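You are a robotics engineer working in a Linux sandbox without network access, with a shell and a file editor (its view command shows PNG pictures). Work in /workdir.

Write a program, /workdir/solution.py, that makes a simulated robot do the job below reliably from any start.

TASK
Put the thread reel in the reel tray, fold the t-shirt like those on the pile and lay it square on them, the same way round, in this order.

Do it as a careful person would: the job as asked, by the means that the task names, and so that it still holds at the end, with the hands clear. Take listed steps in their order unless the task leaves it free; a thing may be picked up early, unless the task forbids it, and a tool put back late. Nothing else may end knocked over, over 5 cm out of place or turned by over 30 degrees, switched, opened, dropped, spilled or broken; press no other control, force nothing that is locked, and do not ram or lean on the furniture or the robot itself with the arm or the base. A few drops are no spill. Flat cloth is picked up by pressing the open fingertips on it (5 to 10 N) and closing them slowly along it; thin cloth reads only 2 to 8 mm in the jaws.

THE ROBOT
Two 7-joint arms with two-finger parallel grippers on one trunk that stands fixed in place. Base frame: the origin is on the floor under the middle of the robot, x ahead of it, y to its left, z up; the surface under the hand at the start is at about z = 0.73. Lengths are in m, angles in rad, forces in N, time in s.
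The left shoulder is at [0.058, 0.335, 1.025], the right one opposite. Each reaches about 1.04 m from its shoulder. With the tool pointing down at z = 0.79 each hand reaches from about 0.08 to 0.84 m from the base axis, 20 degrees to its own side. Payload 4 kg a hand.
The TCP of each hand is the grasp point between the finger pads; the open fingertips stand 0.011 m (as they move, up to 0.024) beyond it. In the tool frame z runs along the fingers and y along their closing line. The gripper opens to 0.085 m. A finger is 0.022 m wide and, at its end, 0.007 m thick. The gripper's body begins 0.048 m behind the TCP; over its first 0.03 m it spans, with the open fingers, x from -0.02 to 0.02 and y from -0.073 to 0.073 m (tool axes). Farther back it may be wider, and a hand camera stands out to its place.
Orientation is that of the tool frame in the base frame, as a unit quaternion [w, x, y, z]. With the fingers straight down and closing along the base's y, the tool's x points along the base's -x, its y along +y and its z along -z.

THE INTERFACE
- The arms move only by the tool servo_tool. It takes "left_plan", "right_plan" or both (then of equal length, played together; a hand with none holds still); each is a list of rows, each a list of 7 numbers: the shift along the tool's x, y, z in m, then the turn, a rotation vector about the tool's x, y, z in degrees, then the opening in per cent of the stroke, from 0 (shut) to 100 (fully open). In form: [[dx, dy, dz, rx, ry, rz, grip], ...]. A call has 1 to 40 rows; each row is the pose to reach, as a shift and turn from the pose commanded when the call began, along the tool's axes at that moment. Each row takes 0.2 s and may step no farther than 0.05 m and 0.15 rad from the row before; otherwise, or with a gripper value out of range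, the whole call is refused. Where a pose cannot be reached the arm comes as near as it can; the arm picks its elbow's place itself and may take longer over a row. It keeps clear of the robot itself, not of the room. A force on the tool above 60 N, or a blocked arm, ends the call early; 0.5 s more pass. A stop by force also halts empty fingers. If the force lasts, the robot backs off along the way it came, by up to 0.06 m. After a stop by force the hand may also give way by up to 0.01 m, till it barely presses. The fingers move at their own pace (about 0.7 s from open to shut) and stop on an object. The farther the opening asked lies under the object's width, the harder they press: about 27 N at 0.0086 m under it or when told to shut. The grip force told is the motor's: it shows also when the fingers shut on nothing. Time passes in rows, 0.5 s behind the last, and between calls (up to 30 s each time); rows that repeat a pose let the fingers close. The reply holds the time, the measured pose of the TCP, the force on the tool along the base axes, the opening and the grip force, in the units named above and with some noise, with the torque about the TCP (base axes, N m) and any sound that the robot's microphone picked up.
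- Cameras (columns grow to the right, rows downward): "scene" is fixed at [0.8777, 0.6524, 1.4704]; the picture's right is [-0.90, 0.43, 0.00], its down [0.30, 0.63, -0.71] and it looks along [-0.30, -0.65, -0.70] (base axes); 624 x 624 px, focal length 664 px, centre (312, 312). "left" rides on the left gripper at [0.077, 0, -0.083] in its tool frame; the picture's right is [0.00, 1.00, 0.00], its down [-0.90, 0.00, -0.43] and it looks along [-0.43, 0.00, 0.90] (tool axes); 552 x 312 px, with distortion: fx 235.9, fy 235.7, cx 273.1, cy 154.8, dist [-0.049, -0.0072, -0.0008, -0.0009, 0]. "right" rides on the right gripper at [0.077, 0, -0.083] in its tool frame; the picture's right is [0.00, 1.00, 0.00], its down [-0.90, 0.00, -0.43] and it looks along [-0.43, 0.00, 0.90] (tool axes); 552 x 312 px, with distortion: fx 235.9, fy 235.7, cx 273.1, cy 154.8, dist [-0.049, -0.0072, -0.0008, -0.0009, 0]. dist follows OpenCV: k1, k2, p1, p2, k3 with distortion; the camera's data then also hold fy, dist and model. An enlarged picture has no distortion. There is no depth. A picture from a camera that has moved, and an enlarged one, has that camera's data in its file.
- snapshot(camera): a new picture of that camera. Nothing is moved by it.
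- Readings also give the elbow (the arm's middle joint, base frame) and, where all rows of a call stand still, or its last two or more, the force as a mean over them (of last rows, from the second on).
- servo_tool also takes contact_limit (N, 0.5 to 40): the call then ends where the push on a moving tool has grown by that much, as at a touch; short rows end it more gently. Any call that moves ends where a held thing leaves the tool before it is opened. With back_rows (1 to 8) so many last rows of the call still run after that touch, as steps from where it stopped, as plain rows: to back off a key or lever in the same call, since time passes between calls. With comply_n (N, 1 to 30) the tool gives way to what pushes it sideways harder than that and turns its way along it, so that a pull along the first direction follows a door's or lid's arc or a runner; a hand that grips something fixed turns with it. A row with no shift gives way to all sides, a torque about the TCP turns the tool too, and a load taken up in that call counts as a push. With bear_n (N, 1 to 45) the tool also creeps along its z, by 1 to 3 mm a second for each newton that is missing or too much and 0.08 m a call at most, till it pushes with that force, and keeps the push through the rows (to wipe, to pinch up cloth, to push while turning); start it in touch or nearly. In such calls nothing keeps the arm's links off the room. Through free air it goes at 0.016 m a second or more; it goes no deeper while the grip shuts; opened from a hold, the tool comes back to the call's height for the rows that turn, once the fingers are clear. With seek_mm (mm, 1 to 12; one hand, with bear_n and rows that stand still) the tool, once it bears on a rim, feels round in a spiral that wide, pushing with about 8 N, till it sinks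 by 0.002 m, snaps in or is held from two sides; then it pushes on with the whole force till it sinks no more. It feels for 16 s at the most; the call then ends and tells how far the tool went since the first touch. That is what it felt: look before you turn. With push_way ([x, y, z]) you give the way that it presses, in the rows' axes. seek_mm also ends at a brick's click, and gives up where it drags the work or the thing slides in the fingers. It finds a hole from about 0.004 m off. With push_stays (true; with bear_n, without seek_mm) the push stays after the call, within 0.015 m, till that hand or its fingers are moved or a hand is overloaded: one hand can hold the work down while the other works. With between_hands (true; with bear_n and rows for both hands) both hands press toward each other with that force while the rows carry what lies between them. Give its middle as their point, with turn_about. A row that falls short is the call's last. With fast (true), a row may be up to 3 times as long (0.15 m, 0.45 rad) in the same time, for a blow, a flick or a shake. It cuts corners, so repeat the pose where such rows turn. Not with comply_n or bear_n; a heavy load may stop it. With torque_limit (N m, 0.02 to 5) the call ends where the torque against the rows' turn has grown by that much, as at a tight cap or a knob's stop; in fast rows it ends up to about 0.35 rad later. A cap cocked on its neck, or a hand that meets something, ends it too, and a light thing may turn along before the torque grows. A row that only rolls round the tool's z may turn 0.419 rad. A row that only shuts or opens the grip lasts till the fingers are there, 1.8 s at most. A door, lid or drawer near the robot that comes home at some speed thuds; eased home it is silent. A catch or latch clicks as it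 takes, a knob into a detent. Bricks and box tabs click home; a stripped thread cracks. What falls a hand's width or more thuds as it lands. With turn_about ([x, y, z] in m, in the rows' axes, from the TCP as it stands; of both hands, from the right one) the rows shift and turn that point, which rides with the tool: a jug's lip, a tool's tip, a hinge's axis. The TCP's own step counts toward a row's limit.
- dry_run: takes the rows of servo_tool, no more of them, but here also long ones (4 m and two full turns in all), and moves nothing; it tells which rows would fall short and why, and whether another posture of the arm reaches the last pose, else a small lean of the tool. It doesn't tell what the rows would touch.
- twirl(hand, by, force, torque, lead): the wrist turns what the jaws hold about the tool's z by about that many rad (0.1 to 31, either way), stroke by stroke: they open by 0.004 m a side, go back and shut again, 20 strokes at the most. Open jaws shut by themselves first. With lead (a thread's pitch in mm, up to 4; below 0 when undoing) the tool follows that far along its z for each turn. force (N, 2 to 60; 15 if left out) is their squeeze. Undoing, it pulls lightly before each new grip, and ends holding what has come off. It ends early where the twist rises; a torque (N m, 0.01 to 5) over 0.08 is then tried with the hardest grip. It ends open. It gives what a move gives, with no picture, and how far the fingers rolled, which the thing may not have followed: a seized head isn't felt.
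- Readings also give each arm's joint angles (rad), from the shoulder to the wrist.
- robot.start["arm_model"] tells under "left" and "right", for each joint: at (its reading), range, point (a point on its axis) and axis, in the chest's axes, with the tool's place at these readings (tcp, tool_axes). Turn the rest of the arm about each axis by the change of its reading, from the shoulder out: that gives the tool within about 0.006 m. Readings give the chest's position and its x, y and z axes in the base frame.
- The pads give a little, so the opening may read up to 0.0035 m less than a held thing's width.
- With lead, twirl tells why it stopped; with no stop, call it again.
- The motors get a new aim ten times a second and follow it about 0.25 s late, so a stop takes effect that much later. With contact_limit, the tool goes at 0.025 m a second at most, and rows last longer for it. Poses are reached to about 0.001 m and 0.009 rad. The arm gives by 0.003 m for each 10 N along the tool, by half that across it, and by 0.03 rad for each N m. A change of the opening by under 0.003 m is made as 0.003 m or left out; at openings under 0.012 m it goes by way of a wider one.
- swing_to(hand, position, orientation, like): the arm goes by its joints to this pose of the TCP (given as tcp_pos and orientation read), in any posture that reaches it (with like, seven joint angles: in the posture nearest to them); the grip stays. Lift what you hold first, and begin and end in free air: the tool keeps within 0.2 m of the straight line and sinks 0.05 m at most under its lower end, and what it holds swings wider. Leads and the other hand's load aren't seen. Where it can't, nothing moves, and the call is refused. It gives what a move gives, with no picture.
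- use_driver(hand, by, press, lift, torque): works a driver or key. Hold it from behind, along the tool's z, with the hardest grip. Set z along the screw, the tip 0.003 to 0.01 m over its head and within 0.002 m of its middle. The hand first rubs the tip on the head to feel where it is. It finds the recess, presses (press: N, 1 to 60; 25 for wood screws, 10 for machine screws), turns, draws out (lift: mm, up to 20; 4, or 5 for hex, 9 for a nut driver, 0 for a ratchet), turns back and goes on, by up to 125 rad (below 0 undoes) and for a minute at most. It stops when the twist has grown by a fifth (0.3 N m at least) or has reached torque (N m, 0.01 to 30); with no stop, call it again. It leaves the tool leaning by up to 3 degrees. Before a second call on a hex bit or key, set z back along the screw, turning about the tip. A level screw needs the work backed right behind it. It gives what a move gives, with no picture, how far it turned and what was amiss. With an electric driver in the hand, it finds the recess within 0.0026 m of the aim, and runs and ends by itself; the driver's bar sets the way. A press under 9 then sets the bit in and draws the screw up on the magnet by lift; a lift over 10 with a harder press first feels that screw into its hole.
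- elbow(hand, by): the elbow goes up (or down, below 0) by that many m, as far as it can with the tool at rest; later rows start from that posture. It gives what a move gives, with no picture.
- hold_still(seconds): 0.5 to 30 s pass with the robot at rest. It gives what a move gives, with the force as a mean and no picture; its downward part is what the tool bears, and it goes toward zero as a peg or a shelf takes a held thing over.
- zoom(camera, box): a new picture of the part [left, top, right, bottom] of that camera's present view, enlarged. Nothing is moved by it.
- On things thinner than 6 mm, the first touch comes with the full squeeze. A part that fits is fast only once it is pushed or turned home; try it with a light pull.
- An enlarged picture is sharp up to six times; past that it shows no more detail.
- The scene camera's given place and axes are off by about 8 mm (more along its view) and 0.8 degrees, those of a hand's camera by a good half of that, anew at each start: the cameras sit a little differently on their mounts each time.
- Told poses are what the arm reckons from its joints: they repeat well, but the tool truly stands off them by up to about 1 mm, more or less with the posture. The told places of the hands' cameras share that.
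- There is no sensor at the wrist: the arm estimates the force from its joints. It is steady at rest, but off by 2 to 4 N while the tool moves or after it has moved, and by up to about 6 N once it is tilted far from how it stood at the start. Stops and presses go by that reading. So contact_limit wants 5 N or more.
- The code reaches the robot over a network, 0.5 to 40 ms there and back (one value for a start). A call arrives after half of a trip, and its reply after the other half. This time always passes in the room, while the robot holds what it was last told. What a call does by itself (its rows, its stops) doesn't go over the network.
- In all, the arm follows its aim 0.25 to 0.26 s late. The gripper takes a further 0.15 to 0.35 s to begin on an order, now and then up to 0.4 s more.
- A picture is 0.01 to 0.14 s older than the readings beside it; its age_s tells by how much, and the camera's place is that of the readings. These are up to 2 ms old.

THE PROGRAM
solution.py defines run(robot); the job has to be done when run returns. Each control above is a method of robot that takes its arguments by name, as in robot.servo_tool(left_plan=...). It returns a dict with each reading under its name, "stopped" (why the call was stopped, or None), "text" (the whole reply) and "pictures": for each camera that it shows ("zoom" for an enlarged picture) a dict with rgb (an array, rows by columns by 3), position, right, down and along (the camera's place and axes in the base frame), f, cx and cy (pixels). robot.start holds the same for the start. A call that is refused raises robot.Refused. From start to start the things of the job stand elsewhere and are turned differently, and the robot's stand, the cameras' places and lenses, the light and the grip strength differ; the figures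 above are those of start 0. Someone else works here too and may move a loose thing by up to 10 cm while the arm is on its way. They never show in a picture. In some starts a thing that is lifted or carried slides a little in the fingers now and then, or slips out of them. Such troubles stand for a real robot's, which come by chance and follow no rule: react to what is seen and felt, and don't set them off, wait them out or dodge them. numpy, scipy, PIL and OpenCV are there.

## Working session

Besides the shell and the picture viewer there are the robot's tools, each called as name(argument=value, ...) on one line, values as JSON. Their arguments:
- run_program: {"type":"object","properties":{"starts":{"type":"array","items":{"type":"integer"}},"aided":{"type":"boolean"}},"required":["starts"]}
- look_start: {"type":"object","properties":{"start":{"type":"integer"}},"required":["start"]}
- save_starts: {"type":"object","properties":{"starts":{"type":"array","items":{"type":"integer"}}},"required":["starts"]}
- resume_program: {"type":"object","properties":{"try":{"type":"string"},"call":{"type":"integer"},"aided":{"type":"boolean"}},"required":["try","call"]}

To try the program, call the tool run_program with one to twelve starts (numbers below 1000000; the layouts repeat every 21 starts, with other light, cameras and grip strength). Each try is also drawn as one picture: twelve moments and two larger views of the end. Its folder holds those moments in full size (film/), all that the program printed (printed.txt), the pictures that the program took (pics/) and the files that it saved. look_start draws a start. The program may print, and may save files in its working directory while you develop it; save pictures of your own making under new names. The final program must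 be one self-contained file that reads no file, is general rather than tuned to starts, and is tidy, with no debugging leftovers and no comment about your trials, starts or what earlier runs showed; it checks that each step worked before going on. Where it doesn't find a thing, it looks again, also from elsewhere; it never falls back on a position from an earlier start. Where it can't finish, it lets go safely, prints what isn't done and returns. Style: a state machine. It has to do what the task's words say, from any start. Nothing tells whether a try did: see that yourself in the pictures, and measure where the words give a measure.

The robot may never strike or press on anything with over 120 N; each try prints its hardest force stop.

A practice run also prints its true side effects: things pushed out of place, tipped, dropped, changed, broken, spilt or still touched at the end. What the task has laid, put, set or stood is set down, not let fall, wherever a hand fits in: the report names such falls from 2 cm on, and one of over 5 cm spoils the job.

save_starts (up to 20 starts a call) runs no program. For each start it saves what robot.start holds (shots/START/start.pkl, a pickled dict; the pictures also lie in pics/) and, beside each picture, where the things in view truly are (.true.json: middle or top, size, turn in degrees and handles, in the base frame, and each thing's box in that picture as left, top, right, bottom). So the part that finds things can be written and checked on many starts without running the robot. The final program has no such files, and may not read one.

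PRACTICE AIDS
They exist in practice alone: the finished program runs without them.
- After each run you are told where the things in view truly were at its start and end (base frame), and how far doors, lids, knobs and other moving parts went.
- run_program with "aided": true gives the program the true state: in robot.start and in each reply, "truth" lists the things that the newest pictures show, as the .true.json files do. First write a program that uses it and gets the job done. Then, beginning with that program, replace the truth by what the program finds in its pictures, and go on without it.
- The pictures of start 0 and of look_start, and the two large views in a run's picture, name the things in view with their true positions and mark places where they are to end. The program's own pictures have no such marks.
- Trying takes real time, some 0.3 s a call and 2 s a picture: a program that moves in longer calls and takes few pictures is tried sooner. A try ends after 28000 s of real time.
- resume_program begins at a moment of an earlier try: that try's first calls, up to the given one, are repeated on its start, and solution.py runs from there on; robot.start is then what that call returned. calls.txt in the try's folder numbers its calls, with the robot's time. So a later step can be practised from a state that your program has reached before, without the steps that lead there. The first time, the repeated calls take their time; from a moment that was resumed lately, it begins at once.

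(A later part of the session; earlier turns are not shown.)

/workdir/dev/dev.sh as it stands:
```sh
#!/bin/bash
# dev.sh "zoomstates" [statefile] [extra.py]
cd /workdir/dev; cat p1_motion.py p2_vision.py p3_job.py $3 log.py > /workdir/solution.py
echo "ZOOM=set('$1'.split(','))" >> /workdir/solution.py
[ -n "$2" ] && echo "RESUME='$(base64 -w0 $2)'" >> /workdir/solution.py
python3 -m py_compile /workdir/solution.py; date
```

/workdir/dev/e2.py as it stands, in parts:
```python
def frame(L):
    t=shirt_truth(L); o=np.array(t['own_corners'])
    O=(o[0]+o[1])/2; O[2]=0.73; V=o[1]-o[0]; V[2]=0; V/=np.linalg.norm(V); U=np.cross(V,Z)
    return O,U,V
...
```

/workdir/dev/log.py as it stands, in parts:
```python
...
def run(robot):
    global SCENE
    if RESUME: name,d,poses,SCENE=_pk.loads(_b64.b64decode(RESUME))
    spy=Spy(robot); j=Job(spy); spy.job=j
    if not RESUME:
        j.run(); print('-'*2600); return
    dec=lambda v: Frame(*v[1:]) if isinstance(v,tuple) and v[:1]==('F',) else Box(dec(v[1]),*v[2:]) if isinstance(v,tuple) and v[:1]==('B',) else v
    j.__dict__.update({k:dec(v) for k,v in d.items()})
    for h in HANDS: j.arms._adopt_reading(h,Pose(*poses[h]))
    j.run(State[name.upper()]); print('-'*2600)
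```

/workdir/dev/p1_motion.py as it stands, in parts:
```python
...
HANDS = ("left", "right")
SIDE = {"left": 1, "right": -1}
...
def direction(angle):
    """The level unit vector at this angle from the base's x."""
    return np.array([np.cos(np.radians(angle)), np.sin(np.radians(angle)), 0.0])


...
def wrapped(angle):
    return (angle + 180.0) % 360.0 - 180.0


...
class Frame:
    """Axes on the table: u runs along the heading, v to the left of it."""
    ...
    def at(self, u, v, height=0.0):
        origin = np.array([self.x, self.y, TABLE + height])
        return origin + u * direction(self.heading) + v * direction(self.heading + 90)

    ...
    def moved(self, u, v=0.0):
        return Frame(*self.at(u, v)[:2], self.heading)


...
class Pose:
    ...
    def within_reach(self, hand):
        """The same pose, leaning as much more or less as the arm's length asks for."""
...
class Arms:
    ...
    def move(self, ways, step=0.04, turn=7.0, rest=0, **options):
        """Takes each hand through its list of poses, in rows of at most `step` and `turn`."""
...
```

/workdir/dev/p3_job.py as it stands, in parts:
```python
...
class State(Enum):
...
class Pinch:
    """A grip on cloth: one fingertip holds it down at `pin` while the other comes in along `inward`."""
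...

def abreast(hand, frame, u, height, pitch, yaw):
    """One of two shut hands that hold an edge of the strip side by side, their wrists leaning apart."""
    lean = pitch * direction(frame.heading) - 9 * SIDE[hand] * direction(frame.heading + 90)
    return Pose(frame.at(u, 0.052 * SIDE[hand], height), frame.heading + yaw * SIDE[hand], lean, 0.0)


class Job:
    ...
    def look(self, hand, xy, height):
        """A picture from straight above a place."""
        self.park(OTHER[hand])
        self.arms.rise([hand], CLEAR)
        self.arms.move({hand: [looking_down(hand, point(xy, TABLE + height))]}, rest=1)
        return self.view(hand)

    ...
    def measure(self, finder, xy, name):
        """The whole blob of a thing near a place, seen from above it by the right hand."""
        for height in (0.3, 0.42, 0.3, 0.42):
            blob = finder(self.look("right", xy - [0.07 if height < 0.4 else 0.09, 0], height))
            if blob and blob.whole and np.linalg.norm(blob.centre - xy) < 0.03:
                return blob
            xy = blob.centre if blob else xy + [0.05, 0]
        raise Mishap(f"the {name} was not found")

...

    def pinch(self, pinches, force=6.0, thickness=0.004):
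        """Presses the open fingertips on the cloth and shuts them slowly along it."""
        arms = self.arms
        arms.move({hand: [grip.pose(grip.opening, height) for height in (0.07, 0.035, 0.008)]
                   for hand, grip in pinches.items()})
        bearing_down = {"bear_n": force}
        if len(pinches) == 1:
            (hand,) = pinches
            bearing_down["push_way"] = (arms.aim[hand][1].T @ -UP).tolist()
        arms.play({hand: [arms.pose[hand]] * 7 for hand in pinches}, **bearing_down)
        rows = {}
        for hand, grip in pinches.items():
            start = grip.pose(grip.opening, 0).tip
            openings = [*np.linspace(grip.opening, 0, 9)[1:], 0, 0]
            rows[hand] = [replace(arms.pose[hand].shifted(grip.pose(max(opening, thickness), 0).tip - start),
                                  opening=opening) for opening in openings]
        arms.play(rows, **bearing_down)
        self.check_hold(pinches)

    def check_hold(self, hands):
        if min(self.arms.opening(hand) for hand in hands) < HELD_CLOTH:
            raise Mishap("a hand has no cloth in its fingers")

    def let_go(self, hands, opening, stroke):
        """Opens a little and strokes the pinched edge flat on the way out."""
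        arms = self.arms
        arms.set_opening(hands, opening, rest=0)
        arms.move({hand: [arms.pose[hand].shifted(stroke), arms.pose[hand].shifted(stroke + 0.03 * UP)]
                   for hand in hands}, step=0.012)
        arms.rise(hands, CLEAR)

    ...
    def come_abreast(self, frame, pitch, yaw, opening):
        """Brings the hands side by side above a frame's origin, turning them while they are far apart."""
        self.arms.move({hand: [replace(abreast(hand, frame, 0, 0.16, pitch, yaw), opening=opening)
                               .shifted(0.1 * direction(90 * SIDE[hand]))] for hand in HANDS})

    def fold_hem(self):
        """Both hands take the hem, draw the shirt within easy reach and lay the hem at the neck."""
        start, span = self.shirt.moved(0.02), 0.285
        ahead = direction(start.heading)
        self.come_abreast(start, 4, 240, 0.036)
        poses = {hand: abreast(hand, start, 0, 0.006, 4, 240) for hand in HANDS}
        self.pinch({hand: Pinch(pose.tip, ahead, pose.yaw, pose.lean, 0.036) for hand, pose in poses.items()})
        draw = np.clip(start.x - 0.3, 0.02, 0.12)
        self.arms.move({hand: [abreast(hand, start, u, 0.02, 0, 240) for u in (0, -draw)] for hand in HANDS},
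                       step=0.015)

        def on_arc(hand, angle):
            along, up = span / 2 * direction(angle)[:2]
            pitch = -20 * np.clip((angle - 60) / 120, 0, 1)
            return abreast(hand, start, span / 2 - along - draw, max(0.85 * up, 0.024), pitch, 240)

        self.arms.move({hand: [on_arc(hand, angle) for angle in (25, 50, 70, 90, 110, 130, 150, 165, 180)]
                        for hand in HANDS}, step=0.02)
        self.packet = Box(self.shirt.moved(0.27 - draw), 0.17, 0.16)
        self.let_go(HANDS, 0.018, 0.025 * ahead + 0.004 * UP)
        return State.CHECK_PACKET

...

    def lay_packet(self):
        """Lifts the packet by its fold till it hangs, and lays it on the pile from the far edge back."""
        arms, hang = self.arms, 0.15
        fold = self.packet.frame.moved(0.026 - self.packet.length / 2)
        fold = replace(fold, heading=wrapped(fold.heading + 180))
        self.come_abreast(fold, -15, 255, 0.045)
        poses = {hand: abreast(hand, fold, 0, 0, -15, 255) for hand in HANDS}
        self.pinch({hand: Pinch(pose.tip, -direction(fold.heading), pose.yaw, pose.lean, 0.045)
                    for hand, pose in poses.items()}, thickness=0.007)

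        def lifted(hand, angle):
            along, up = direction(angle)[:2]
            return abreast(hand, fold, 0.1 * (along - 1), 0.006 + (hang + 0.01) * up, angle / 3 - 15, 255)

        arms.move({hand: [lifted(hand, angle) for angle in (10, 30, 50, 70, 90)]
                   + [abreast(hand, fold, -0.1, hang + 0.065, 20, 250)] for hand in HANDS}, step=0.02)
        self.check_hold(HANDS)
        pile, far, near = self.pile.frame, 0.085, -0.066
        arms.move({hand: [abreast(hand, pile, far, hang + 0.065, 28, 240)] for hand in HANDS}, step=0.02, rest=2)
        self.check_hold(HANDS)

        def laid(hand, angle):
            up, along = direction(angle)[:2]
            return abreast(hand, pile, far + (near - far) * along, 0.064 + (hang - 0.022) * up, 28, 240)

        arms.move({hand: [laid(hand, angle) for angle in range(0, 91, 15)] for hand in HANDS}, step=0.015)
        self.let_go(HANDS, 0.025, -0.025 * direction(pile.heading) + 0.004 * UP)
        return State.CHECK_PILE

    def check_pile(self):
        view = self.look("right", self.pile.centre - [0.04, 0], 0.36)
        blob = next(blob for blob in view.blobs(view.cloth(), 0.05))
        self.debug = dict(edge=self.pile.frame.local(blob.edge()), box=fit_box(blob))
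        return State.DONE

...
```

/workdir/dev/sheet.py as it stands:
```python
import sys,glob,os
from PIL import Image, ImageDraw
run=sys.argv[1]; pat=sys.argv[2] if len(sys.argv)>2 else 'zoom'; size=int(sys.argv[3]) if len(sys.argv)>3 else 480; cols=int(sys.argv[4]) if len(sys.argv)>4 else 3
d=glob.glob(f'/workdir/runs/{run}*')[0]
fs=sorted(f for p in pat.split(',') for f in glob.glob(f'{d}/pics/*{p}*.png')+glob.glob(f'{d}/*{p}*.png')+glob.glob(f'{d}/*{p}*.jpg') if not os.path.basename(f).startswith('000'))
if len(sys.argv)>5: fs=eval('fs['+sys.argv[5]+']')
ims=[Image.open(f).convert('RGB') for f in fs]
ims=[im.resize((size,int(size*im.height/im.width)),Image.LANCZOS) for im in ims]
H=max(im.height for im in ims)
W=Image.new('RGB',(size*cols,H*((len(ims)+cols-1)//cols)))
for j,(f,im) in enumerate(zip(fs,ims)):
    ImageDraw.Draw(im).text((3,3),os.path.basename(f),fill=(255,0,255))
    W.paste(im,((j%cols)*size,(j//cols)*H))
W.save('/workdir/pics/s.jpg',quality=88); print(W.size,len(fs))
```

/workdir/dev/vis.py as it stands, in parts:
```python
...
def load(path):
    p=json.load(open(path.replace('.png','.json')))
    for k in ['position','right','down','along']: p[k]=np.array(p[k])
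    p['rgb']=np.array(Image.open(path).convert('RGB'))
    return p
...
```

```bash
cd /workdir; python3 -c "
import json
d=json.load(open('shots/10/pics/000_scene.true.json'))
for t in d['things']: print(t)" | cut -c1-900; grep '^      T' runs/011_start10/printed.txt | cut -c1-400; grep -v '^      T' runs/011_start19/printed.txt | cut -c1-220 | sed -n '/== check_packet/,/top/p' | tail -40
```

```text
{'name': 'thread reel', 'centre': [0.555, 0.255, 0.751], 'size': [0.032, 0.032, 0.042], 'yaw': -90.0, 'tilt': 0, 'foot_top_z': [0.73, 0.772], 'box': [220, 529, 246, 564]}
{'name': 'reel tray', 'top': [0.736, -0.347, 0.734], 'size': [0.094, 0.094], 'yaw': -69.0}
{'name': 'yellow t-shirt', 'centre': [0.62, -0.037, 0.732], 'corners': [[0.707, -0.246, 0.733], [0.708, 0.172, 0.733], [0.438, 0.098, 0.735], [0.437, -0.171, 0.732]], 'top_z': 0.739, 'own_corners': [[0.437, -0.171, 0.732], [0.438, 0.098, 0.735], [0.708, 0.172, 0.733], [0.707, -0.246, 0.733]], 'lies_open': 1.0, 'neck': [0.78, -0.037, 0.732], 'box': [119, 268, 357, 489]}
{'name': 'folded yellow t-shirt', 'centre': [0.476, -0.368, 0.76], 'size': [0.163, 0.178, 0.02], 'yaw': -90.0, 'tilt': 0, 'foot_top_z': [0.75, 0.77], 'box': [364, 195, 398, 221]}
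{'name': 'folded yellow t-shirt', 'centre': [0.473, -0.378, 0.74], 'size': [0.163, 0.178, 0.02], 'yaw': -92.0, 'tilt': 0, 'foot_top_z': [0.728, 0.752]}
{'name': 'reel tray', 'centre': [0.736, -0.347, 0.741], 'size': [0.1, 0.1, 0.022], 'yaw': -69.0, 'tilt': 0, 'foot_top_z': [0.73, 0.752], 'box': [176, 200, 237, 251]}
      T own [[0.437, -0.171, 0.732], [0.438, 0.098, 0.735], [0.708, 0.172, 0.733], [0.707, -0.246, 0.733]] neck [0.78, -0.037, 0.732] top 0.739 corners [[0.707, -0.246], [0.708, 0.172], [0.438, 0.098], [0.437, -0.171]] {'lies_open': 1.0}
      T own [[0.437, -0.171, 0.732], [0.438, 0.098, 0.735], [0.708, 0.172, 0.733], [0.707, -0.246, 0.733]] neck [0.78, -0.037, 0.732] top 0.739 corners [[0.707, -0.246], [0.708, 0.172], [0.438, 0.098], [0.437, -0.171]] {'lies_open': 1.0}
      T own [[0.441, -0.063, 0.741], [0.435, 0.093, 0.733], [0.705, 0.167, 0.733], [0.702, -0.013, 0.744]] neck [0.776, -0.043, 0.732] top 0.752 corners [[0.767, -0.121], [0.705, 0.167], [0.435, 0.093], [0.435, -0.107]] {'lies_open': 0.8}
      T own [[0.438, -0.069, 0.74], [0.437, -0.024, 0.741], [0.7, -0.09, 0.745], [0.699, -0.026, 0.743]] neck [0.772, -0.049, 0.732] top 0.76 corners [[0.771, 0.022], [0.433, 0.029], [0.432, -0.112], [0.758, -0.133]] {'lies_open': 0.56}
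      T own [[0.44, -0.067, 0.745], [0.437, -0.025, 0.741], [0.699, -0.09, 0.745], [0.698, -0.026, 0.743]] neck [0.772, -0.049, 0.732] top 0.76 corners [[0.771, 0.022], [0.462, 0.028], [0.459, -0.113], [0.757, -0.132]] {'lies_open': 0.54}
      T own [[0.323, -0.058, 0.755], [0.318, -0.018, 0.75], [0.581, -0.091, 0.745], [0.581, -0.027, 0.743]] neck [0.654, -0.051, 0.732] top 0.761 corners [[0.654, 0.02], [0.343, 0.032], [0.338, -0.109], [0.643, -0.13]] {'lies_open': 0.54}
      T own [[0.625, -0.077, 0.764], [0.621, -0.03, 0.765], [0.586, -0.092, 0.739], [0.584, -0.025, 0.74]] neck [0.655, -0.051, 0.732] top 0.766 corners [[0.639, -0.135], [0.65, 0.025], [0.49, 0.026], [0.493, -0.129]] {'lies_open': 0.28}
      T own [[0.645, -0.073, 0.734], [0.642, -0.033, 0.734], [0.586, -0.092, 0.741], [0.583, -0.025, 0.74]] neck [0.654, -0.051, 0.732] top 0.762 corners [[0.639, -0.135], [0.65, 0.026], [0.488, 0.026], [0.492, -0.129]] {'lies_open': 0.29}
      T own [[0.448, 0.02, 0.734], [0.449, -0.021, 0.734], [0.506, 0.038, 0.742], [0.506, -0.029, 0.74]] neck [0.436, -0.003, 0.732] top 0.76 corners [[0.601, 0.072], [0.451, 0.081], [0.44, -0.08], [0.602, -0.081]] {'lies_open': 0.3}
      T own [[0.448, 0.02, 0.734], [0.449, -0.021, 0.734], [0.506, 0.038, 0.742], [0.506, -0.029, 0.74]] neck [0.436, -0.003, 0.732] top 0.76 corners [[0.601, 0.072], [0.451, 0.081], [0.44, -0.08], [0.602, -0.081]] {'lies_open': 0.3}
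      T own [[0.448, 0.02, 0.734], [0.449, -0.021, 0.734], [0.506, 0.038, 0.742], [0.506, -0.029, 0.74]] neck [0.436, -0.003, 0.732] top 0.76 corners [[0.601, 0.072], [0.451, 0.081], [0.44, -0.08], [0.602, -0.081]] {'lies_open': 0.3}
      T own [[0.448, 0.02, 0.734], [0.449, -0.021, 0.734], [0.506, 0.038, 0.742], [0.506, -0.029, 0.74]] neck [0.436, -0.003, 0.732] top 0.76 corners [[0.601, 0.072], [0.451, 0.081], [0.44, -0.08], [0.602, -0.081]] {'lies_open': 0.3}
      T own [[0.45, 0.021, 0.735], [0.45, -0.023, 0.734], [0.507, 0.037, 0.743], [0.506, -0.029, 0.742]] neck [0.438, -0.002, 0.732] top 0.761 corners [[0.594, 0.073], [0.454, 0.082], [0.441, -0.08], [0.589, -0.082]] {'lies_open': 0.26}
      T own [[0.47, 0.047, 0.795], [0.463, -0.029, 0.801], [0.467, 0.03, 0.834], [0.48, -0.009, 0.831]] neck [0.498, -0.002, 0.78] top 0.955 corners [[0.516, 0.084], [0.447, 0.069], [0.442, -0.062], [0.494, -0.085]] {'lies_open': 0.11}
      T own [[0.56, -0.323, 0.797], [0.549, -0.412, 0.805], [0.55, -0.352, 0.832], [0.564, -0.375, 0.831]] neck [0.595, -0.376, 0.788] top 0.964 corners [[0.609, -0.29], [0.537, -0.302], [0.533, -0.445], [0.59, -0.462]] {'lies_open': 0.12}
      T own [[0.517, -0.317, 0.781], [0.484, -0.41, 0.774], [0.466, -0.349, 0.777], [0.487, -0.37, 0.782]] neck [0.547, -0.383, 0.772] top 0.818 corners [[0.546, -0.305], [0.4, -0.294], [0.394, -0.442], [0.529, -0.46]] {'lies_open': 0.29}
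      T own [[0.516, -0.316, 0.781], [0.484, -0.41, 0.774], [0.466, -0.349, 0.777], [0.487, -0.37, 0.783]] neck [0.546, -0.383, 0.772] top 0.819 corners [[0.544, -0.304], [0.392, -0.29], [0.375, -0.437], [0.528, -0.46]] {'lies_open': 0.31}
      T own [[0.516, -0.316, 0.781], [0.484, -0.41, 0.774], [0.466, -0.349, 0.777], [0.487, -0.37, 0.783]] neck [0.546, -0.383, 0.772] top 0.819 corners [[0.544, -0.304], [0.392, -0.29], [0.375, -0.437], [0.528, -0.46]] {'lies_open': 0.31}
== check_packet after call 52
[53] t=126 n12  | l [0.424 0.371 0.98 ] e2/0 F-2 o85.3 q3,7 -2.0,-0.2
[54] t=129 n12  | r [0.455 0.073 0.901] e1/0 F-0 o84.8 q3,7 -0.5,-1.6
[55] snap right
   packet (0.538,0.073,6.4) 0.158x0.160 pile (0.432,-0.241,4.1) 0.163x0.151
== turn_packet after call 55
[56] t=135 n24  | r [0.49  0.067 0.84 ] e1/0 F0 o84.8 q3,7 -1.2,1.9
[57] t=136 n3  | r [0.49  0.067 0.731] e2/0 F2 o85.3 q3,7 -1.1,1.8
[58] t=137 n5 bear_n  | r [0.49  0.067 0.73 ] e1/0 F4 o85.3 q3,7 -1.1,1.8
[59] t=145 n35 bear_n  | r [ 0.549 -0.006  0.727] e2/0 F3 o85.3 q3,7 -0.4,-1.0
[60] t=146 n3  | r [ 0.549 -0.006  0.839] e1/0 F-2 o84.8 q3,7 -0.4,-0.9
== check_packet after call 60
[61] t=149 n10  | r [ 0.338 -0.241  0.899] e2/0 F-1 o84.8 q3,7 -0.4,-0.9
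[62] snap right
[63] t=151 n8  | r [0.406 0.001 0.9  ] e1/0 F-0 o84.8 q3,7 -0.5,-1.7
[64] snap right
   packet (0.499,-0.004,-183.6) 0.164x0.159 pile (0.434,-0.241,2.9) 0.162x0.151
== lay_packet after call 64
[65] t=155 n13  | l [0.558 0.146 0.889] e2/1 F2 o45.1 q3,7 -0.6,-1.7 | r [ 0.552 -0.159  0.889] e1/0 F-0 o45.6 q3,7 -0.4,-1.7
[67] t=157 n6  | l [0.579 0.038 0.743] e2/0 F2 o45.1 q3,7 -0.5,-1.8 | r [ 0.572 -0.053  0.742] e2/0 F0 o45.6 q3,7 -0.4,-1.8
[68] t=159 n7 bear_n  | l [0.576 0.037 0.735] e8/0 F5 o45.1 q3,7 -0.5,-1.8 | r [ 0.572 -0.052  0.736] e8/0 F5 o46.0 q3,7 -0.3,-1.8
[69] t=166 n10 bear_n  | l [0.561 0.042 0.74 ] e6/0 F6 o6.3 q3,7 -0.5,-1.8 | r [ 0.555 -0.054  0.738] e4/0 F6 o8.4 q3,7 -0.4,-1.8
[71] t=170 n16  | l [0.457 0.049 0.941] e5/1 F-1 o6.1 q3,7 -0.5,-2.1 | r [ 0.45  -0.052  0.94 ] e6/0 F-2 o7.6 q3,7 -0.2,-2.2
[73] t=174 n15  | l [ 0.517 -0.186  0.944] e1/0 F-1 o6.1 q3,7 -0.3,-2.5 | r [ 0.52  -0.289  0.946] e1/1 F-1 o7.6 q3,7 -0.4,-0.7
[75] t=178 n20  | l [ 0.366 -0.195  0.795] e2/0 F-0 o6.1 q3,7 0.1,-3.0 | r [ 0.37  -0.298  0.795] e2/0 F1 o7.6 q3,7 -0.3,-0.7
[77] t=181 n1  | l [ 0.366 -0.197  0.796] e5/1 F-2 o24.8 q3,7 0.1,-3.0 | r [ 0.369 -0.295  0.796] e3/0 F-0 o25.6 q3,7 -0.3,-0.7
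[78] t=183 n6  | l [ 0.343 -0.191  0.828] e7/1 F-3 o24.8 q3,7 0.2,-2.9 | r [ 0.345 -0.302  0.83 ] e5/1 F-2 o25.6 q3,7 -0.2,-0.7
[79] t=184 n1  | l [ 0.343 -0.191  0.839] e1/0 F-2 o24.8 q3,7 0.2,-2.8 | r [ 0.346 -0.302  0.84 ] e0/0 F-2 o25.6 q3,7 -0.2,-0.7
== check_pile after call 79
[80] t=188 n15  | l [0.428 0.369 0.982] e3/0 F-1 o85.3 q3,7 1.0,-0.2
[81] t=190 n10  | r [ 0.37  -0.241  0.961] e1/0 F-0 o85.3 q3,7 -0.4,-0.5
[82] snap right
   top (0.419,-0.246,0.3) 0.181x0.166 extent [-0.11  -0.092] [0.082 0.082]
```

View /workdir/runs/011_start10/pics/108_zoom.png

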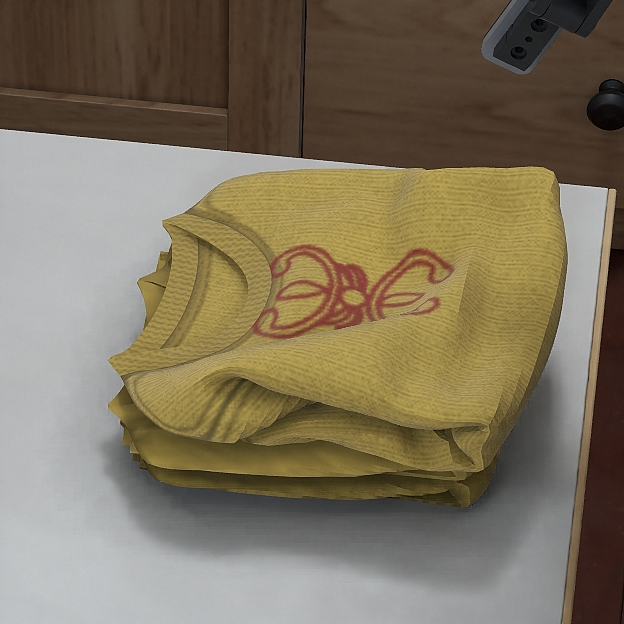

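```bash
cd /workdir; grep -v '^      T' runs/011_start7/printed.txt | cut -c1-200 | sed -n '/== check_sides/,/MISHAP/p'; cat > /tmp/r.py <<'E'
import json,sys,numpy as np
exec(open('/workdir/dev/p1_motion.py').read()); exec(open('/workdir/dev/p2_vision.py').read()); exec(open('/workdir/dev/p3_job.py').read())
for s in range(20):
    d=json.load(open(f'/workdir/shots/{s}/pics/000_scene.true.json'))['things']
    ps=[t for t in d if t['name'].startswith('folded')]
    if not ps: continue
    p=max(ps,key=lambda t:t['centre'][2]); h=(p['yaw']+90+45)%90-45
    F=Frame(*p['centre'][:2],h); o=[]
    for u,hh,pitch in((-0.085,0.2,0),(0.06,0.064,-20),(0.09,0.064,-20)):
        o.append(abreast('left',F,u,hh,pitch,240).within_reach('left').lean[:2].round())
        o.append(abreast('right',F,u,hh,pitch,240).within_reach('right').lean[:2].round())
    print(s,p['centre'][:2],h,*o)
E
python3 /tmp/r.py
```

```text
== check_sides after call 18
[19] t=37 n8  | r [ 0.426 -0.37   0.98 ] e0/0 F1 o85.3 q3,7 0.2,0.2
[20] t=39 n7  | l [0.53  0.16  1.032] e2/0 F-2 o85.3 q3,7 -0.7,-0.8
[21] snap left
   shirt (0.443,0.160,1.0) share 1.0 u -0.001 0.352
     side 1 [111, 133, 133, 134, 178, 203, 213, 189, 109]
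     side -1 [105, 133, 133, 133, 176, 202, 214, 188, 108]
== fold_side after call 21
[22] t=43 n14  | l [0.462 0.028 0.739] e1/0 F1 o31.6 q3,7 -0.6,-1.2 | r [ 0.704 -0.044  0.739] e2/0 F2 o31.6 q3,7 0.1,-0.3
[23] t=45 n7 bear_n  | l [0.462 0.028 0.731] e7/0 F6 o31.6 q3,7 -0.6,-1.2 | r [ 0.704 -0.044  0.731] e7/0 F3 o31.6 q3,7 0.1,-0.3
[24] t=47 n10 bear_n  | l [0.462 0.04  0.732] e2/0 F6 o1.6 q3,7 -0.6,-1.2 | r [ 0.704 -0.031  0.732] e1/0 F6 o2.4 q3,7 0.1,-0.4
[25] t=52 n20  | l [0.46  0.133 0.744] e3/0 F2 o1.6 q3,7 -0.8,-0.8 | r [0.699 0.19  0.744] e2/0 F3 o2.4 q3,7 0.3,-0.9
[26] t=53 n1  | l [0.46  0.134 0.744] e0/0 F1 o15.7 q3,7 -0.8,-0.8 | r [0.699 0.19  0.744] e0/0 F3 o16.5 q3,7 0.3,-0.9
[27] t=55 n6  | l [0.459 0.162 0.774] e1/0 F1 o15.7 q3,7 -0.9,-0.7 | r [0.698 0.218 0.774] e1/0 F1 o16.5 q3,7 0.3,-0.9
[28] t=56 n2  | l [0.459 0.162 0.84 ] e0/0 F1 o15.7 q3,7 -1.0,-0.7 | r [0.698 0.218 0.84 ] e1/0 F3 o16.5 q3,7 0.3,-0.9
== check_sides after call 28
[29] t=60 n17  | r [ 0.424 -0.37   0.981] e2/0 F1 o85.3 q3,7 0.5,0.1
[30] t=62 n7  | l [0.53  0.161 1.031] e1/0 F0 o85.3 q3,7 -1.0,-0.9
[31] snap left
   shirt (0.441,0.159,0.5) share 1.0 u -0.001 0.352
     side 1 [112, 0, 132, 132, 176, 200, 213, 189, 108]
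     side -1 [72, 72, 74, 73, 74, 73, 74, 74, 74]
== fold_side after call 31
[32] t=67 n20  | l [0.697 0.37  0.737] e0/0 F2 o31.6 q3,7 -0.8,-0.3 | r [0.457 0.291 0.738] e1/0 F2 o31.6 q3,7 0.1,-1.0
[33] t=69 n7 bear_n  | l [0.697 0.37  0.73 ] e7/0 F7 o31.6 q3,7 -0.8,-0.3 | r [0.457 0.291 0.734] e4/0 F7 o32.1 q3,7 0.1,-1.0
[34] t=76 n10 bear_n  | l [0.698 0.357 0.732] e1/0 F6 o1.9 q3,7 -0.7,-0.3 | r [0.457 0.279 0.733] e2/0 F6 o0.0 q3,7 0.0,-1.0
   MISHAP a hand has no cloth in its fingers
0 [0.525, -0.282] 4.0 [ 1. -9.] [-1.  9.] [ -6. -24.] [-21.   8.] [ -3. -27.] [-21.   8.]
1 [0.491, -0.313] -8.0 [-1. -9.] [1. 9.] [ -5. -25.] [-19.  12.] [ -2. -28.] [-19.  12.]
2 [0.495, -0.325] 5.0 [ 1. -9.] [-1.  9.] [ -7. -26.] [-21.   7.] [ -4. -28.] [-21.   7.]
3 [0.5, -0.235] -11.0 [-2. -9.] [2. 9.] [ -8. -19.] [-18.  13.] [ -5. -22.] [-18.  13.]
4 [0.49, -0.229] 0.0 [-0. -9.] [0. 9.] [-13. -17.] [-20.   9.] [ -9. -20.] [-20.   9.]
5 [0.492, -0.277] 5.0 [ 1. -9.] [-1.  9.] [-10. -21.] [-21.   7.] [ -7. -23.] [-21.   7.]
6 [0.489, -0.228] 13.0 [ 2. -9.] [-2.  9.] [-16. -15.] [-22.   4.] [-13. -18.] [-22.   4.]
7 [0.568, -0.185] 12.0 [ 2. -9.] [-2.  9.] [ -9. -20.] [-20.   5.] [ -6. -22.] [-15.   6.]
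8 [0.51, -0.329] -4.0 [ -0. -10.] [1. 9.] [ -3. -28.] [-19.  10.] [  0. -31.] [-19.  10.]
9 [0.508, -0.269] -15.0 [-2. -9.] [2. 9.] [ -4. -23.] [-17.  14.] [ -0. -26.] [-17.  14.]
10 [0.476, -0.368] 0.0 [  2. -12.] [0. 9.] [ -5. -29.] [-20.   9.] [ -2. -32.] [-20.   9.]
11 [0.486, -0.294] -2.0 [-0. -9.] [0. 9.] [ -8. -23.] [-20.  10.] [ -5. -25.] [-20.  10.]
12 [0.554, -0.326] -5.0 [  2. -13.] [1. 9.] [  2. -32.] [-19.  11.] [  6. -35.] [-19.  11.]
13 [0.448, -0.153] 0.0 [-0. -9.] [0. 9.] [-20.  -9.] [-20.   9.] [-19. -10.] [-20.   9.]
14 [0.558, -0.322] 11.0 [  4. -13.] [-2.  9.] [ -2. -30.] [-21.   5.] [  1. -32.] [-17.   5.]
15 [0.493, -0.236] 6.0 [ 1. -9.] [-1.  9.] [-13. -17.] [-21.   7.] [-10. -20.] [-21.   7.]
16 [0.535, -0.286] -1.0 [-0. -9.] [0. 9.] [ -4. -26.] [-20.   9.] [ -0. -29.] [-20.   9.]
17 [0.504, -0.273] -3.0 [-0. -9.] [0. 9.] [ -7. -22.] [-20.  10.] [ -4. -25.] [-20.  10.]
18 [0.544, -0.329] -15.0 [  0. -12.] [2. 9.] [  4. -32.] [-17.  14.] [  7. -35.] [-17.  14.]
19 [0.439, -0.241] 5.0 [ 1. -9.] [-1.  9.] [-18. -12.] [-21.   7.] [-15. -15.] [-21.   7.]
```

```bash
cd /workdir/dev; cp p3_job.py p3_old_foldgrip.py; python3 - <<'E'
s=open('p3_job.py').read()
a=s.index('    def lay_packet(self):'); b=s.index('    def check_pile(self):')
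s=s[:a]+'''    def lay_packet(self):
        """Lifts the packet by its open end till it hangs, and lays it on the pile from the near edge on."""
        arms, inset = self.arms, 0.03
        hang = self.packet.length - inset + 0.008
        end = self.packet.frame.moved(self.packet.length / 2 - inset)
        end = replace(end, heading=wrapped(end.heading + 180))
        self.come_abreast(end, 8, 240, 0.052)
        poses = {hand: abreast(hand, end, 0, 0, 8, 240) for hand in HANDS}
        self.pinch({hand: Pinch(pose.tip, direction(end.heading), pose.yaw, pose.lean, 0.052)
                    for hand, pose in poses.items()}, thickness=0.007)

        def lifted(hand, angle):
            along, up = direction(angle)[:2]
            return abreast(hand, end, 0.1 * (1 - along), 0.008 + (hang + 0.005) * up, 8 - angle / 9, 240)

        arms.move({hand: [lifted(hand, angle) for angle in (10, 30, 50, 70, 90)]
                   + [abreast(hand, end, 0.1, hang + 0.07, -5, 240)] for hand in HANDS}, step=0.02)
        self.check_hold(HANDS)
        pile = self.pile.frame
        near = -self.pile.length / 2 - 0.003
        far = near + hang
        arms.move({hand: [abreast(hand, pile, near, hang + 0.07, -5, 240)] for hand in HANDS}, step=0.02, rest=2)
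        self.check_hold(HANDS)

        def laid(hand, angle):
            up, along = direction(angle)[:2]
            return abreast(hand, pile, near + (far - near) * along, 0.06 + (hang - 0.022) * up, -5 - angle / 6, 240)

        arms.move({hand: [laid(hand, angle) for angle in range(0, 91, 15)] for hand in HANDS}, step=0.015)
        self.let_go(HANDS, 0.025, 0.03 * direction(pile.heading))
        return State.CHECK_PILE

'''+s[b:]
s=s.replace("def pinch(self, pinches, force=6.0,","def pinch(self, pinches, force=7.5,")
s=s.replace("start, span = self.shirt.moved(0.02), 0.285","start, span = self.shirt.moved(0.02), 0.29")
s=s.replace('''        for height in (0.3, 0.42, 0.3, 0.42):
            blob = finder(self.look("right", xy - [0.07 if height < 0.4 else 0.09, 0], height))''','''        for height in (0.33, 0.42, 0.33, 0.42):
            blob = finder(self.look("right", xy - [0.06 if height < 0.4 else 0.09, 0], height))''')
open('p3_job.py','w').write(s)
E
./dev.sh lay_packet /workdir/runs/011_start10/state_065_lay_packet.pkl; sed -n 60,70p ../runs/011_start10/calls.txt
```

```text
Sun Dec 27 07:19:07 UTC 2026
60 138.9 s servo_tool
61 138.9 s snapshot
62 140.5 s servo_tool
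63 140.5 s snapshot
64 143.3 s servo_tool
65 143.3 s snapshot
66 146.5 s servo_tool
67 146.5 s zoom
68 148.2 s servo_tool
69 150.1 s servo_tool
70 157.4 s servo_tool
```

resume_program(try="011_start10", call=65, aided=true)

```text
start 10: the program ran to its end; ended at 178 s after 19 calls; force stops 0; side effects: none; picture: runs/012_start10/film.png
truly, at the start (base frame, m): thread reel middle [0.555, 0.255, 0.751], turned -90.0 degrees; reel tray top [0.736, -0.347, 0.734], turned -69.0 degrees; yellow t-shirt middle [0.62, -0.037, 0.732], its own corners (two of the hem, then the upper outer ends) [[0.437, -0.171, 0.732], [0.438, 0.098, 0.735], [0.708, 0.172, 0.733], [0.707, -0.246, 0.733]], the middle of its top edge [0.78, -0.037, 0.732], 100% lying open; folded yellow t-shirt middle [0.476, -0.368, 0.76], turned -90.0 degrees; folded yellow t-shirt middle [0.473, -0.378, 0.74], turned -92.0 degrees; reel tray middle [0.736, -0.347, 0.741], turned -69.0 degrees
truly, at the end (base frame, m): thread reel middle [0.737, -0.349, 0.755], turned -141.0 degrees; reel tray top [0.736, -0.347, 0.734], turned -69.0 degrees; yellow t-shirt middle [0.463, -0.397, 0.786], its own corners (two of the hem, then the upper outer ends) [[0.542, -0.344, 0.779], [0.542, -0.385, 0.779], [0.47, -0.346, 0.785], [0.475, -0.407, 0.81]], the middle of its top edge [0.469, -0.474, 0.799], 32% lying open; folded yellow t-shirt middle [0.476, -0.368, 0.76], turned -90.0 degrees; folded yellow t-shirt middle [0.473, -0.378, 0.74], turned -92.0 degrees; reel tray middle [0.736, -0.347, 0.741], turned -69.0 degrees
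------------------------------------------------------------------------------------------------------------------------------------------------------------------------------------------------------------------------------------------------------------------------------------------------------------------------------------------------------------------------------------------------------------------------------------------------------------------------------------------------------------------------------------------------------------------------------------------------------------------------------------------------------------------------------------------------------------------------------------------------------------------------------------------------------------------------------------------------------------------------------------------------------------------------------------------------------------------------------------------------------------------------------------------------------------------------------------------------------------------------------------------------------------------------------------------------------------------------------------------------------------------------------------------------------------------------------------------------------------------------------------------------------------------------------------------------------------------------------------------------------------------------------------------------------------------------------------------------------------------------------------------------------------------------------------------------------------------------------------------------------------------------------------------------------------------------------------------------------------------------------------------------------------------------------------------------------------------------------------------------------------------------------------------------------------------------------------------------------------------------------------------------------------------------------------------------------------------------------------------------------------------------------------------------------------------------------------------------------------------------------------------------------------------------------------------------------------------------------------------------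---------------------------------------------------------------------------------------------------
```

```bash
cd /workdir; cat runs/012_start10/printed.txt | grep -v '^-----' | cut -c1-260; python3 dev/sheet.py 012_start10 zoom 400 4; ls pics | head
```

```text
== lay_packet after call 0
[1] t=147 n10  | l [0.467 0.15  0.891] e1/0 F0 o52.1 q3,7 0.0,-1.2 | r [ 0.462 -0.152  0.89 ] e1/0 F0 o52.4 q3,7 -2.0,-0.6
      T own [[0.448, 0.02, 0.734], [0.449, -0.021, 0.734], [0.506, 0.038, 0.742], [0.506, -0.029, 0.74]] neck [0.436, -0.003, 0.732] top 0.76 corners [[0.601, 0.072], [0.451, 0.081], [0.44, -0.08], [0.602, -0.081]] {'lies_open': 0.3}
[3] t=148 n6  | l [0.447 0.062 0.742] e2/1 F-0 o52.1 q3,7 -0.0,-1.3 | r [ 0.44  -0.063  0.74 ] e1/0 F0 o52.4 q3,7 -2.3,-0.5
[4] t=150 n7 bear_n  | l [0.448 0.061 0.733] e8/0 F7 o52.4 q3,7 -0.0,-1.3 | r [ 0.442 -0.061  0.733] e8/0 F11 o52.8 q3,7 -2.3,-0.5
[5] t=153 n10 bear_n  | l [0.467 0.048 0.736] e3/1 F7 o3.6 q3,7 0.0,-1.3 | r [ 0.46  -0.052  0.737] e4/0 F7 o4.0 q3,7 -2.3,-0.5
      T own [[0.447, 0.021, 0.735], [0.45, -0.021, 0.733], [0.505, 0.038, 0.741], [0.506, -0.028, 0.74]] neck [0.438, -0.003, 0.735] top 0.757 corners [[0.601, -0.079], [0.599, 0.074], [0.439, 0.044], [0.461, -0.075]] {'lies_open': 0.27}
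[7] t=157 n15  | l [0.568 0.047 0.941] e5/0 F-1 o3.6 q3,7 0.1,-1.3 | r [ 0.563 -0.058  0.943] e3/0 F0 o3.6 q3,7 -2.1,-1.0
      T own [[0.541, 0.028, 0.953], [0.534, -0.04, 0.932], [0.521, -0.02, 0.839], [0.568, -0.053, 0.872]] neck [0.529, -0.102, 0.878] top 0.956 corners [[0.665, -0.069], [0.58, 0.067], [0.533, 0.043], [0.524, -0.126]] {'lies_open': 0.19}
[9] t=162 n23  | l [ 0.386 -0.315  0.946] e0/0 F0 o3.6 q3,7 0.1,-2.0 | r [ 0.383 -0.419  0.946] e1/0 F-1 o3.6 q3,7 -1.9,-0.1
      T own [[0.36, -0.333, 0.96], [0.354, -0.401, 0.936], [0.337, -0.38, 0.845], [0.385, -0.412, 0.876]] neck [0.353, -0.464, 0.88] top 0.96 corners [[0.481, -0.425], [0.397, -0.295], [0.329, -0.403], [0.354, -0.488]] {'lies_open': 0.19}
[11] t=167 n21  | l [ 0.532 -0.32   0.791] e1/0 F1 o3.6 q3,7 -0.1,-1.6 | r [ 0.529 -0.423  0.789] e2/0 F0 o3.6 q3,7 -2.2,-0.3
      T own [[0.521, -0.337, 0.81], [0.513, -0.396, 0.793], [0.461, -0.345, 0.79], [0.476, -0.406, 0.803]] neck [0.471, -0.47, 0.799] top 0.818 corners [[0.541, -0.442], [0.537, -0.298], [0.382, -0.355], [0.398, -0.464]] {'lies_open': 0.27}
[13] t=168 n1  | l [ 0.532 -0.32   0.79 ] e0/0 F1 o24.3 q3,7 -0.1,-1.6 | r [ 0.53  -0.423  0.789] e2/0 F-0 o24.9 q3,7 -2.2,-0.3
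[14] t=170 n6  | l [ 0.562 -0.32   0.82 ] e1/0 F-1 o24.9 q3,7 -0.1,-1.6 | r [ 0.559 -0.424  0.82 ] e1/0 F0 o24.9 q3,7 -2.2,-0.4
[15] t=171 n1  | l [ 0.562 -0.321  0.84 ] e0/0 F-0 o24.3 q3,7 -0.1,-1.6 | r [ 0.56  -0.424  0.839] e2/0 F-0 o24.9 q3,7 -2.2,-0.4
== check_pile after call 15
[16] t=175 n18  | l [0.426 0.37  0.982] e1/1 F1 o85.1 q3,7 0.5,0.1
[17] t=178 n13  | r [ 0.407 -0.369  0.96 ] e1/0 F1 o85.1 q3,7 -2.1,0.1
[18] snap right
      T own [[0.542, -0.344, 0.779], [0.542, -0.385, 0.779], [0.47, -0.346, 0.785], [0.475, -0.407, 0.81]] neck [0.469, -0.474, 0.799] top 0.821 corners [[0.567, -0.43], [0.562, -0.305], [0.388, -0.349], [0.398, -0.468]] {'lies_open': 0.32}
      T own [[0.542, -0.344, 0.779], [0.542, -0.385, 0.779], [0.47, -0.346, 0.785], [0.475, -0.407, 0.81]] neck [0.469, -0.474, 0.799] top 0.821 corners [[0.567, -0.43], [0.562, -0.305], [0.388, -0.349], [0.398, -0.468]] {'lies_open': 0.32}
   top (0.473,-0.386,-0.7) 0.180x0.178 extent [-0.095 -0.113] [0.097 0.083]
(1600, 800) 6
a.jpg
o.jpg
s.jpg
s2.jpg
sheet0.jpg
sheet1.jpg
sheet2.jpg
```

View /workdir/pics/s.jpg

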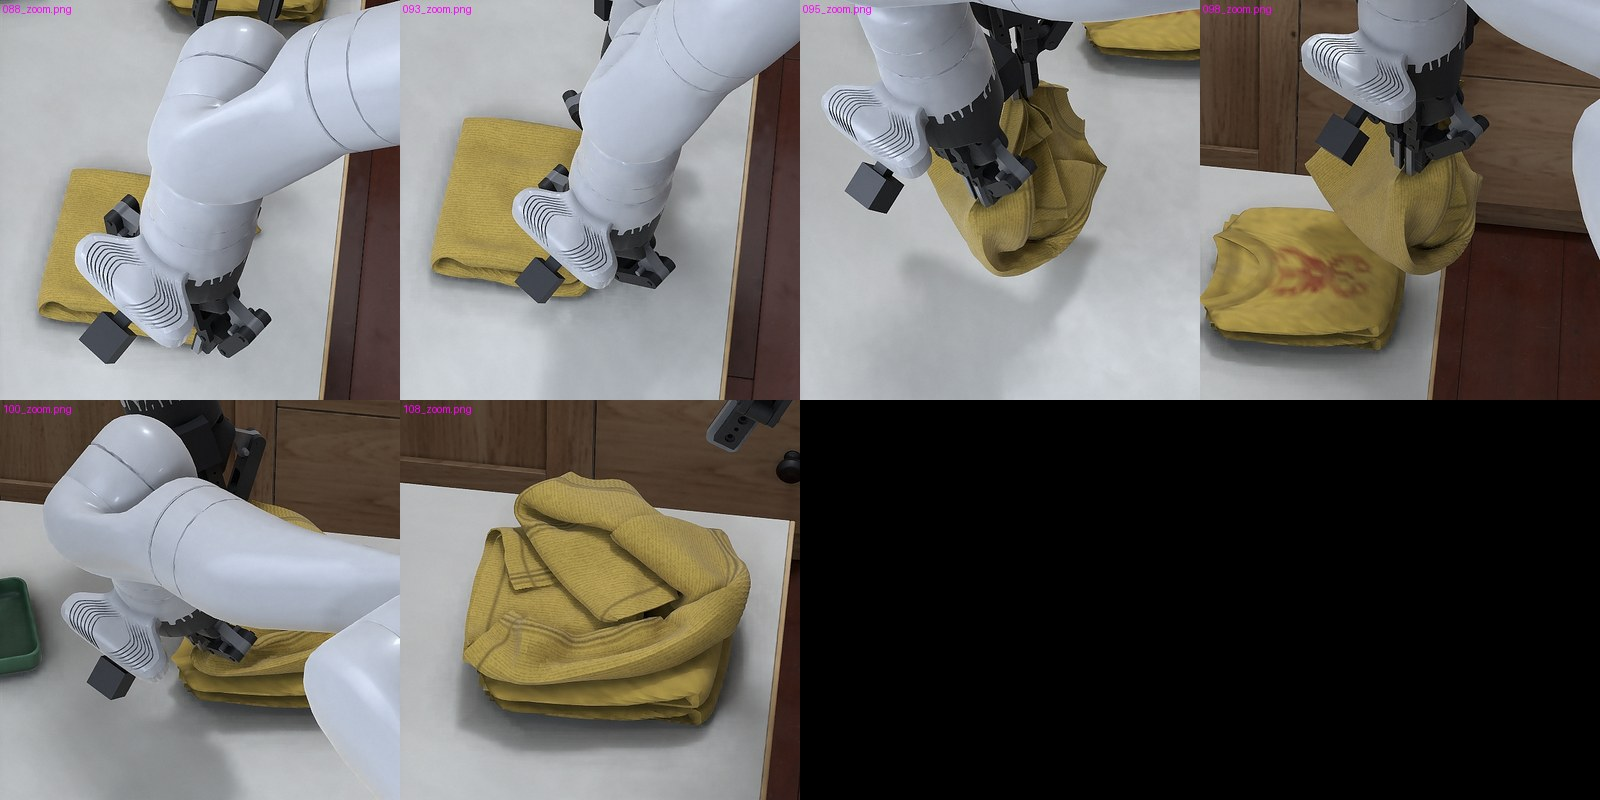

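```bash
cd /workdir/dev; python3 - <<'E'
s=open('p3_job.py').read()
s=s.replace('''def abreast(hand, frame, u, height, pitch, yaw):''','''def abreast(hand, frame, u, height, pitch, yaw, apart=9, v=0.052):''')
s=s.replace("pitch * direction(frame.heading) - 9 * SIDE[hand]","pitch * direction(frame.heading) - apart * SIDE[hand]")
s=s.replace("frame.at(u, 0.052 * SIDE[hand], height)","frame.at(u, v * SIDE[hand], height)")
a=s.index('    def lay_packet(self):'); b=s.index('    def check_pile(self):')
s=s[:a]+'''    def lay_packet(self):
        """Lifts the packet by its open end till it hangs, and lays it on the pile from the near edge on."""
        arms, inset = self.arms, 0.033
        hang = self.packet.length - inset + 0.008
        end = self.packet.frame.moved(self.packet.length / 2 - inset)
        end = replace(end, heading=wrapped(end.heading + 180))
        v = self.packet.width / 2 - 0.023

        def corner(hand, frame, u, height, pitch):
            return abreast(hand, frame, u, height, pitch, 220, 17, v)

        self.come_abreast(end, 14, 220, 0.048)
        poses = {hand: corner(hand, end, 0, 0, 14) for hand in HANDS}
        self.pinch({hand: Pinch(pose.tip, direction(end.heading), pose.yaw, pose.lean, 0.048)
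                    for hand, pose in poses.items()}, thickness=0.007)
        v += 0.004

        def lifted(hand, angle):
            along, up = direction(angle)[:2]
            return corner(hand, end, 0.1 * (1 - along), 0.008 + (hang + 0.005) * up, 14 - angle / 9)

        arms.move({hand: [lifted(hand, angle) for angle in (10, 30, 50, 70, 90)]
                   + [corner(hand, end, 0.1, hang + 0.07, -5)] for hand in HANDS}, step=0.02)
        self.check_hold(HANDS)
        pile = self.pile.frame
        near = -self.pile.length / 2 - 0.003
        far = near + hang
        arms.move({hand: [corner(hand, pile, near, hang + 0.07, -5)] for hand in HANDS}, step=0.02, rest=2)
        self.check_hold(HANDS)

        def laid(hand, angle):
            up, along = direction(angle)[:2]
            return corner(hand, pile, near + (far - near) * along, 0.06 + (hang - 0.022) * up, -5 - angle / 4)

        arms.move({hand: [laid(hand, angle) for angle in range(0, 91, 15)] for hand in HANDS}, step=0.015)
        self.let_go(HANDS, 0.025, 0.03 * direction(pile.heading))
        return State.CHECK_PILE

'''+s[b:]
open('p3_job.py','w').write(s)
E
./dev.sh lay_packet /workdir/runs/011_start10/state_065_lay_packet.pkl; sed -i "s/print('-'\*2600)/print('-'*1)/g" log.py; cat sheet.py
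```

```text
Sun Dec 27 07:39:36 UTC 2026
import sys,glob,os
from PIL import Image, ImageDraw
run=sys.argv[1]; pat=sys.argv[2] if len(sys.argv)>2 else 'zoom'; size=int(sys.argv[3]) if len(sys.argv)>3 else 480; cols=int(sys.argv[4]) if len(sys.argv)>4 else 3
d=glob.glob(f'/workdir/runs/{run}*')[0]
fs=sorted(f for p in pat.split(',') for f in glob.glob(f'{d}/pics/*{p}*.png')+glob.glob(f'{d}/*{p}*.png')+glob.glob(f'{d}/*{p}*.jpg') if not os.path.basename(f).startswith('000'))
if len(sys.argv)>5: fs=eval('fs['+sys.argv[5]+']')
ims=[Image.open(f).convert('RGB') for f in fs]
ims=[im.resize((size,int(size*im.height/im.width)),Image.LANCZOS) for im in ims]
H=max(im.height for im in ims)
W=Image.new('RGB',(size*cols,H*((len(ims)+cols-1)//cols)))
for j,(f,im) in enumerate(zip(fs,ims)):
    ImageDraw.Draw(im).text((3,3),os.path.basename(f),fill=(255,0,255))
    W.paste(im,((j%cols)*size,(j//cols)*H))
W.save('/workdir/pics/s.jpg',quality=88); print(W.size,len(fs))
```

resume_program(try="011_start10", call=65, aided=true)

```text
start 10: the program ran to its end; ended at 172 s after 13 calls; force stops 0; side effects: child tee is still touched; picture: runs/013_start10/film.png
truly, at the start (base frame, m): thread reel middle [0.555, 0.255, 0.751], turned -90.0 degrees; reel tray top [0.736, -0.347, 0.734], turned -69.0 degrees; yellow t-shirt middle [0.62, -0.037, 0.732], its own corners (two of the hem, then the upper outer ends) [[0.437, -0.171, 0.732], [0.438, 0.098, 0.735], [0.708, 0.172, 0.733], [0.707, -0.246, 0.733]], the middle of its top edge [0.78, -0.037, 0.732], 100% lying open; folded yellow t-shirt middle [0.476, -0.368, 0.76], turned -90.0 degrees; folded yellow t-shirt middle [0.473, -0.378, 0.74], turned -92.0 degrees; reel tray middle [0.736, -0.347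, 0.741], turned -69.0 degrees
truly, at the end (base frame, m): thread reel middle [0.737, -0.349, 0.755], turned -141.0 degrees; reel tray top [0.736, -0.347, 0.734], turned -69.0 degrees; yellow t-shirt middle [0.515, -0.367, 0.786], its own corners (two of the hem, then the upper outer ends) [[0.521, -0.352, 0.806], [0.51, -0.389, 0.803], [0.536, -0.334, 0.778], [0.521, -0.392, 0.782]], the middle of its top edge [0.503, -0.371, 0.812], 17% lying open; folded yellow t-shirt middle [0.476, -0.368, 0.76], turned -90.0 degrees; folded yellow t-shirt middle [0.473, -0.378, 0.74], turned -92.0 degrees; reel tray middle [0.736, -0.347, 0.741], turned -69.0 degrees
------------------------------------------------------------------------------------------------------------------------------------------------------------------------------------------------------------------------------------------------------------------------------------------------------------------------------------------------------------------------------------------------------------------------------------------------------------------------------------------------------------------------------------------------------------------------------------------------------------------------------------------------------------------------------------------------------------------------------------------------------------------------------------------------------------------------------------------------------------------------------------------------------------------------------------------------------------------------------------------------------------------------------------------------------------------------------------------------------------------------------------------------------------------------------------------------------------------------------------------------------------------------------------------------------------------------------------------------------------------------------------------------------------------------------------------------------------------------------------------------------------------------------------------------------------------------------------------------------------------------------------------------------------------------------------------------------------------------------------------------------------------------------------------------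---------------------------------------------------------------------------------------------------------------------------------------------------------------------------------------------------------------------------------------------------------------------------------------------------------------------------------------------------------------------------------------------------------------------------------------------------------------------------------------------------------------------------------------------------------------------------------------------------------------------------------------------------------------------------------------------------------------------------------------------------------------------------------------------------
```

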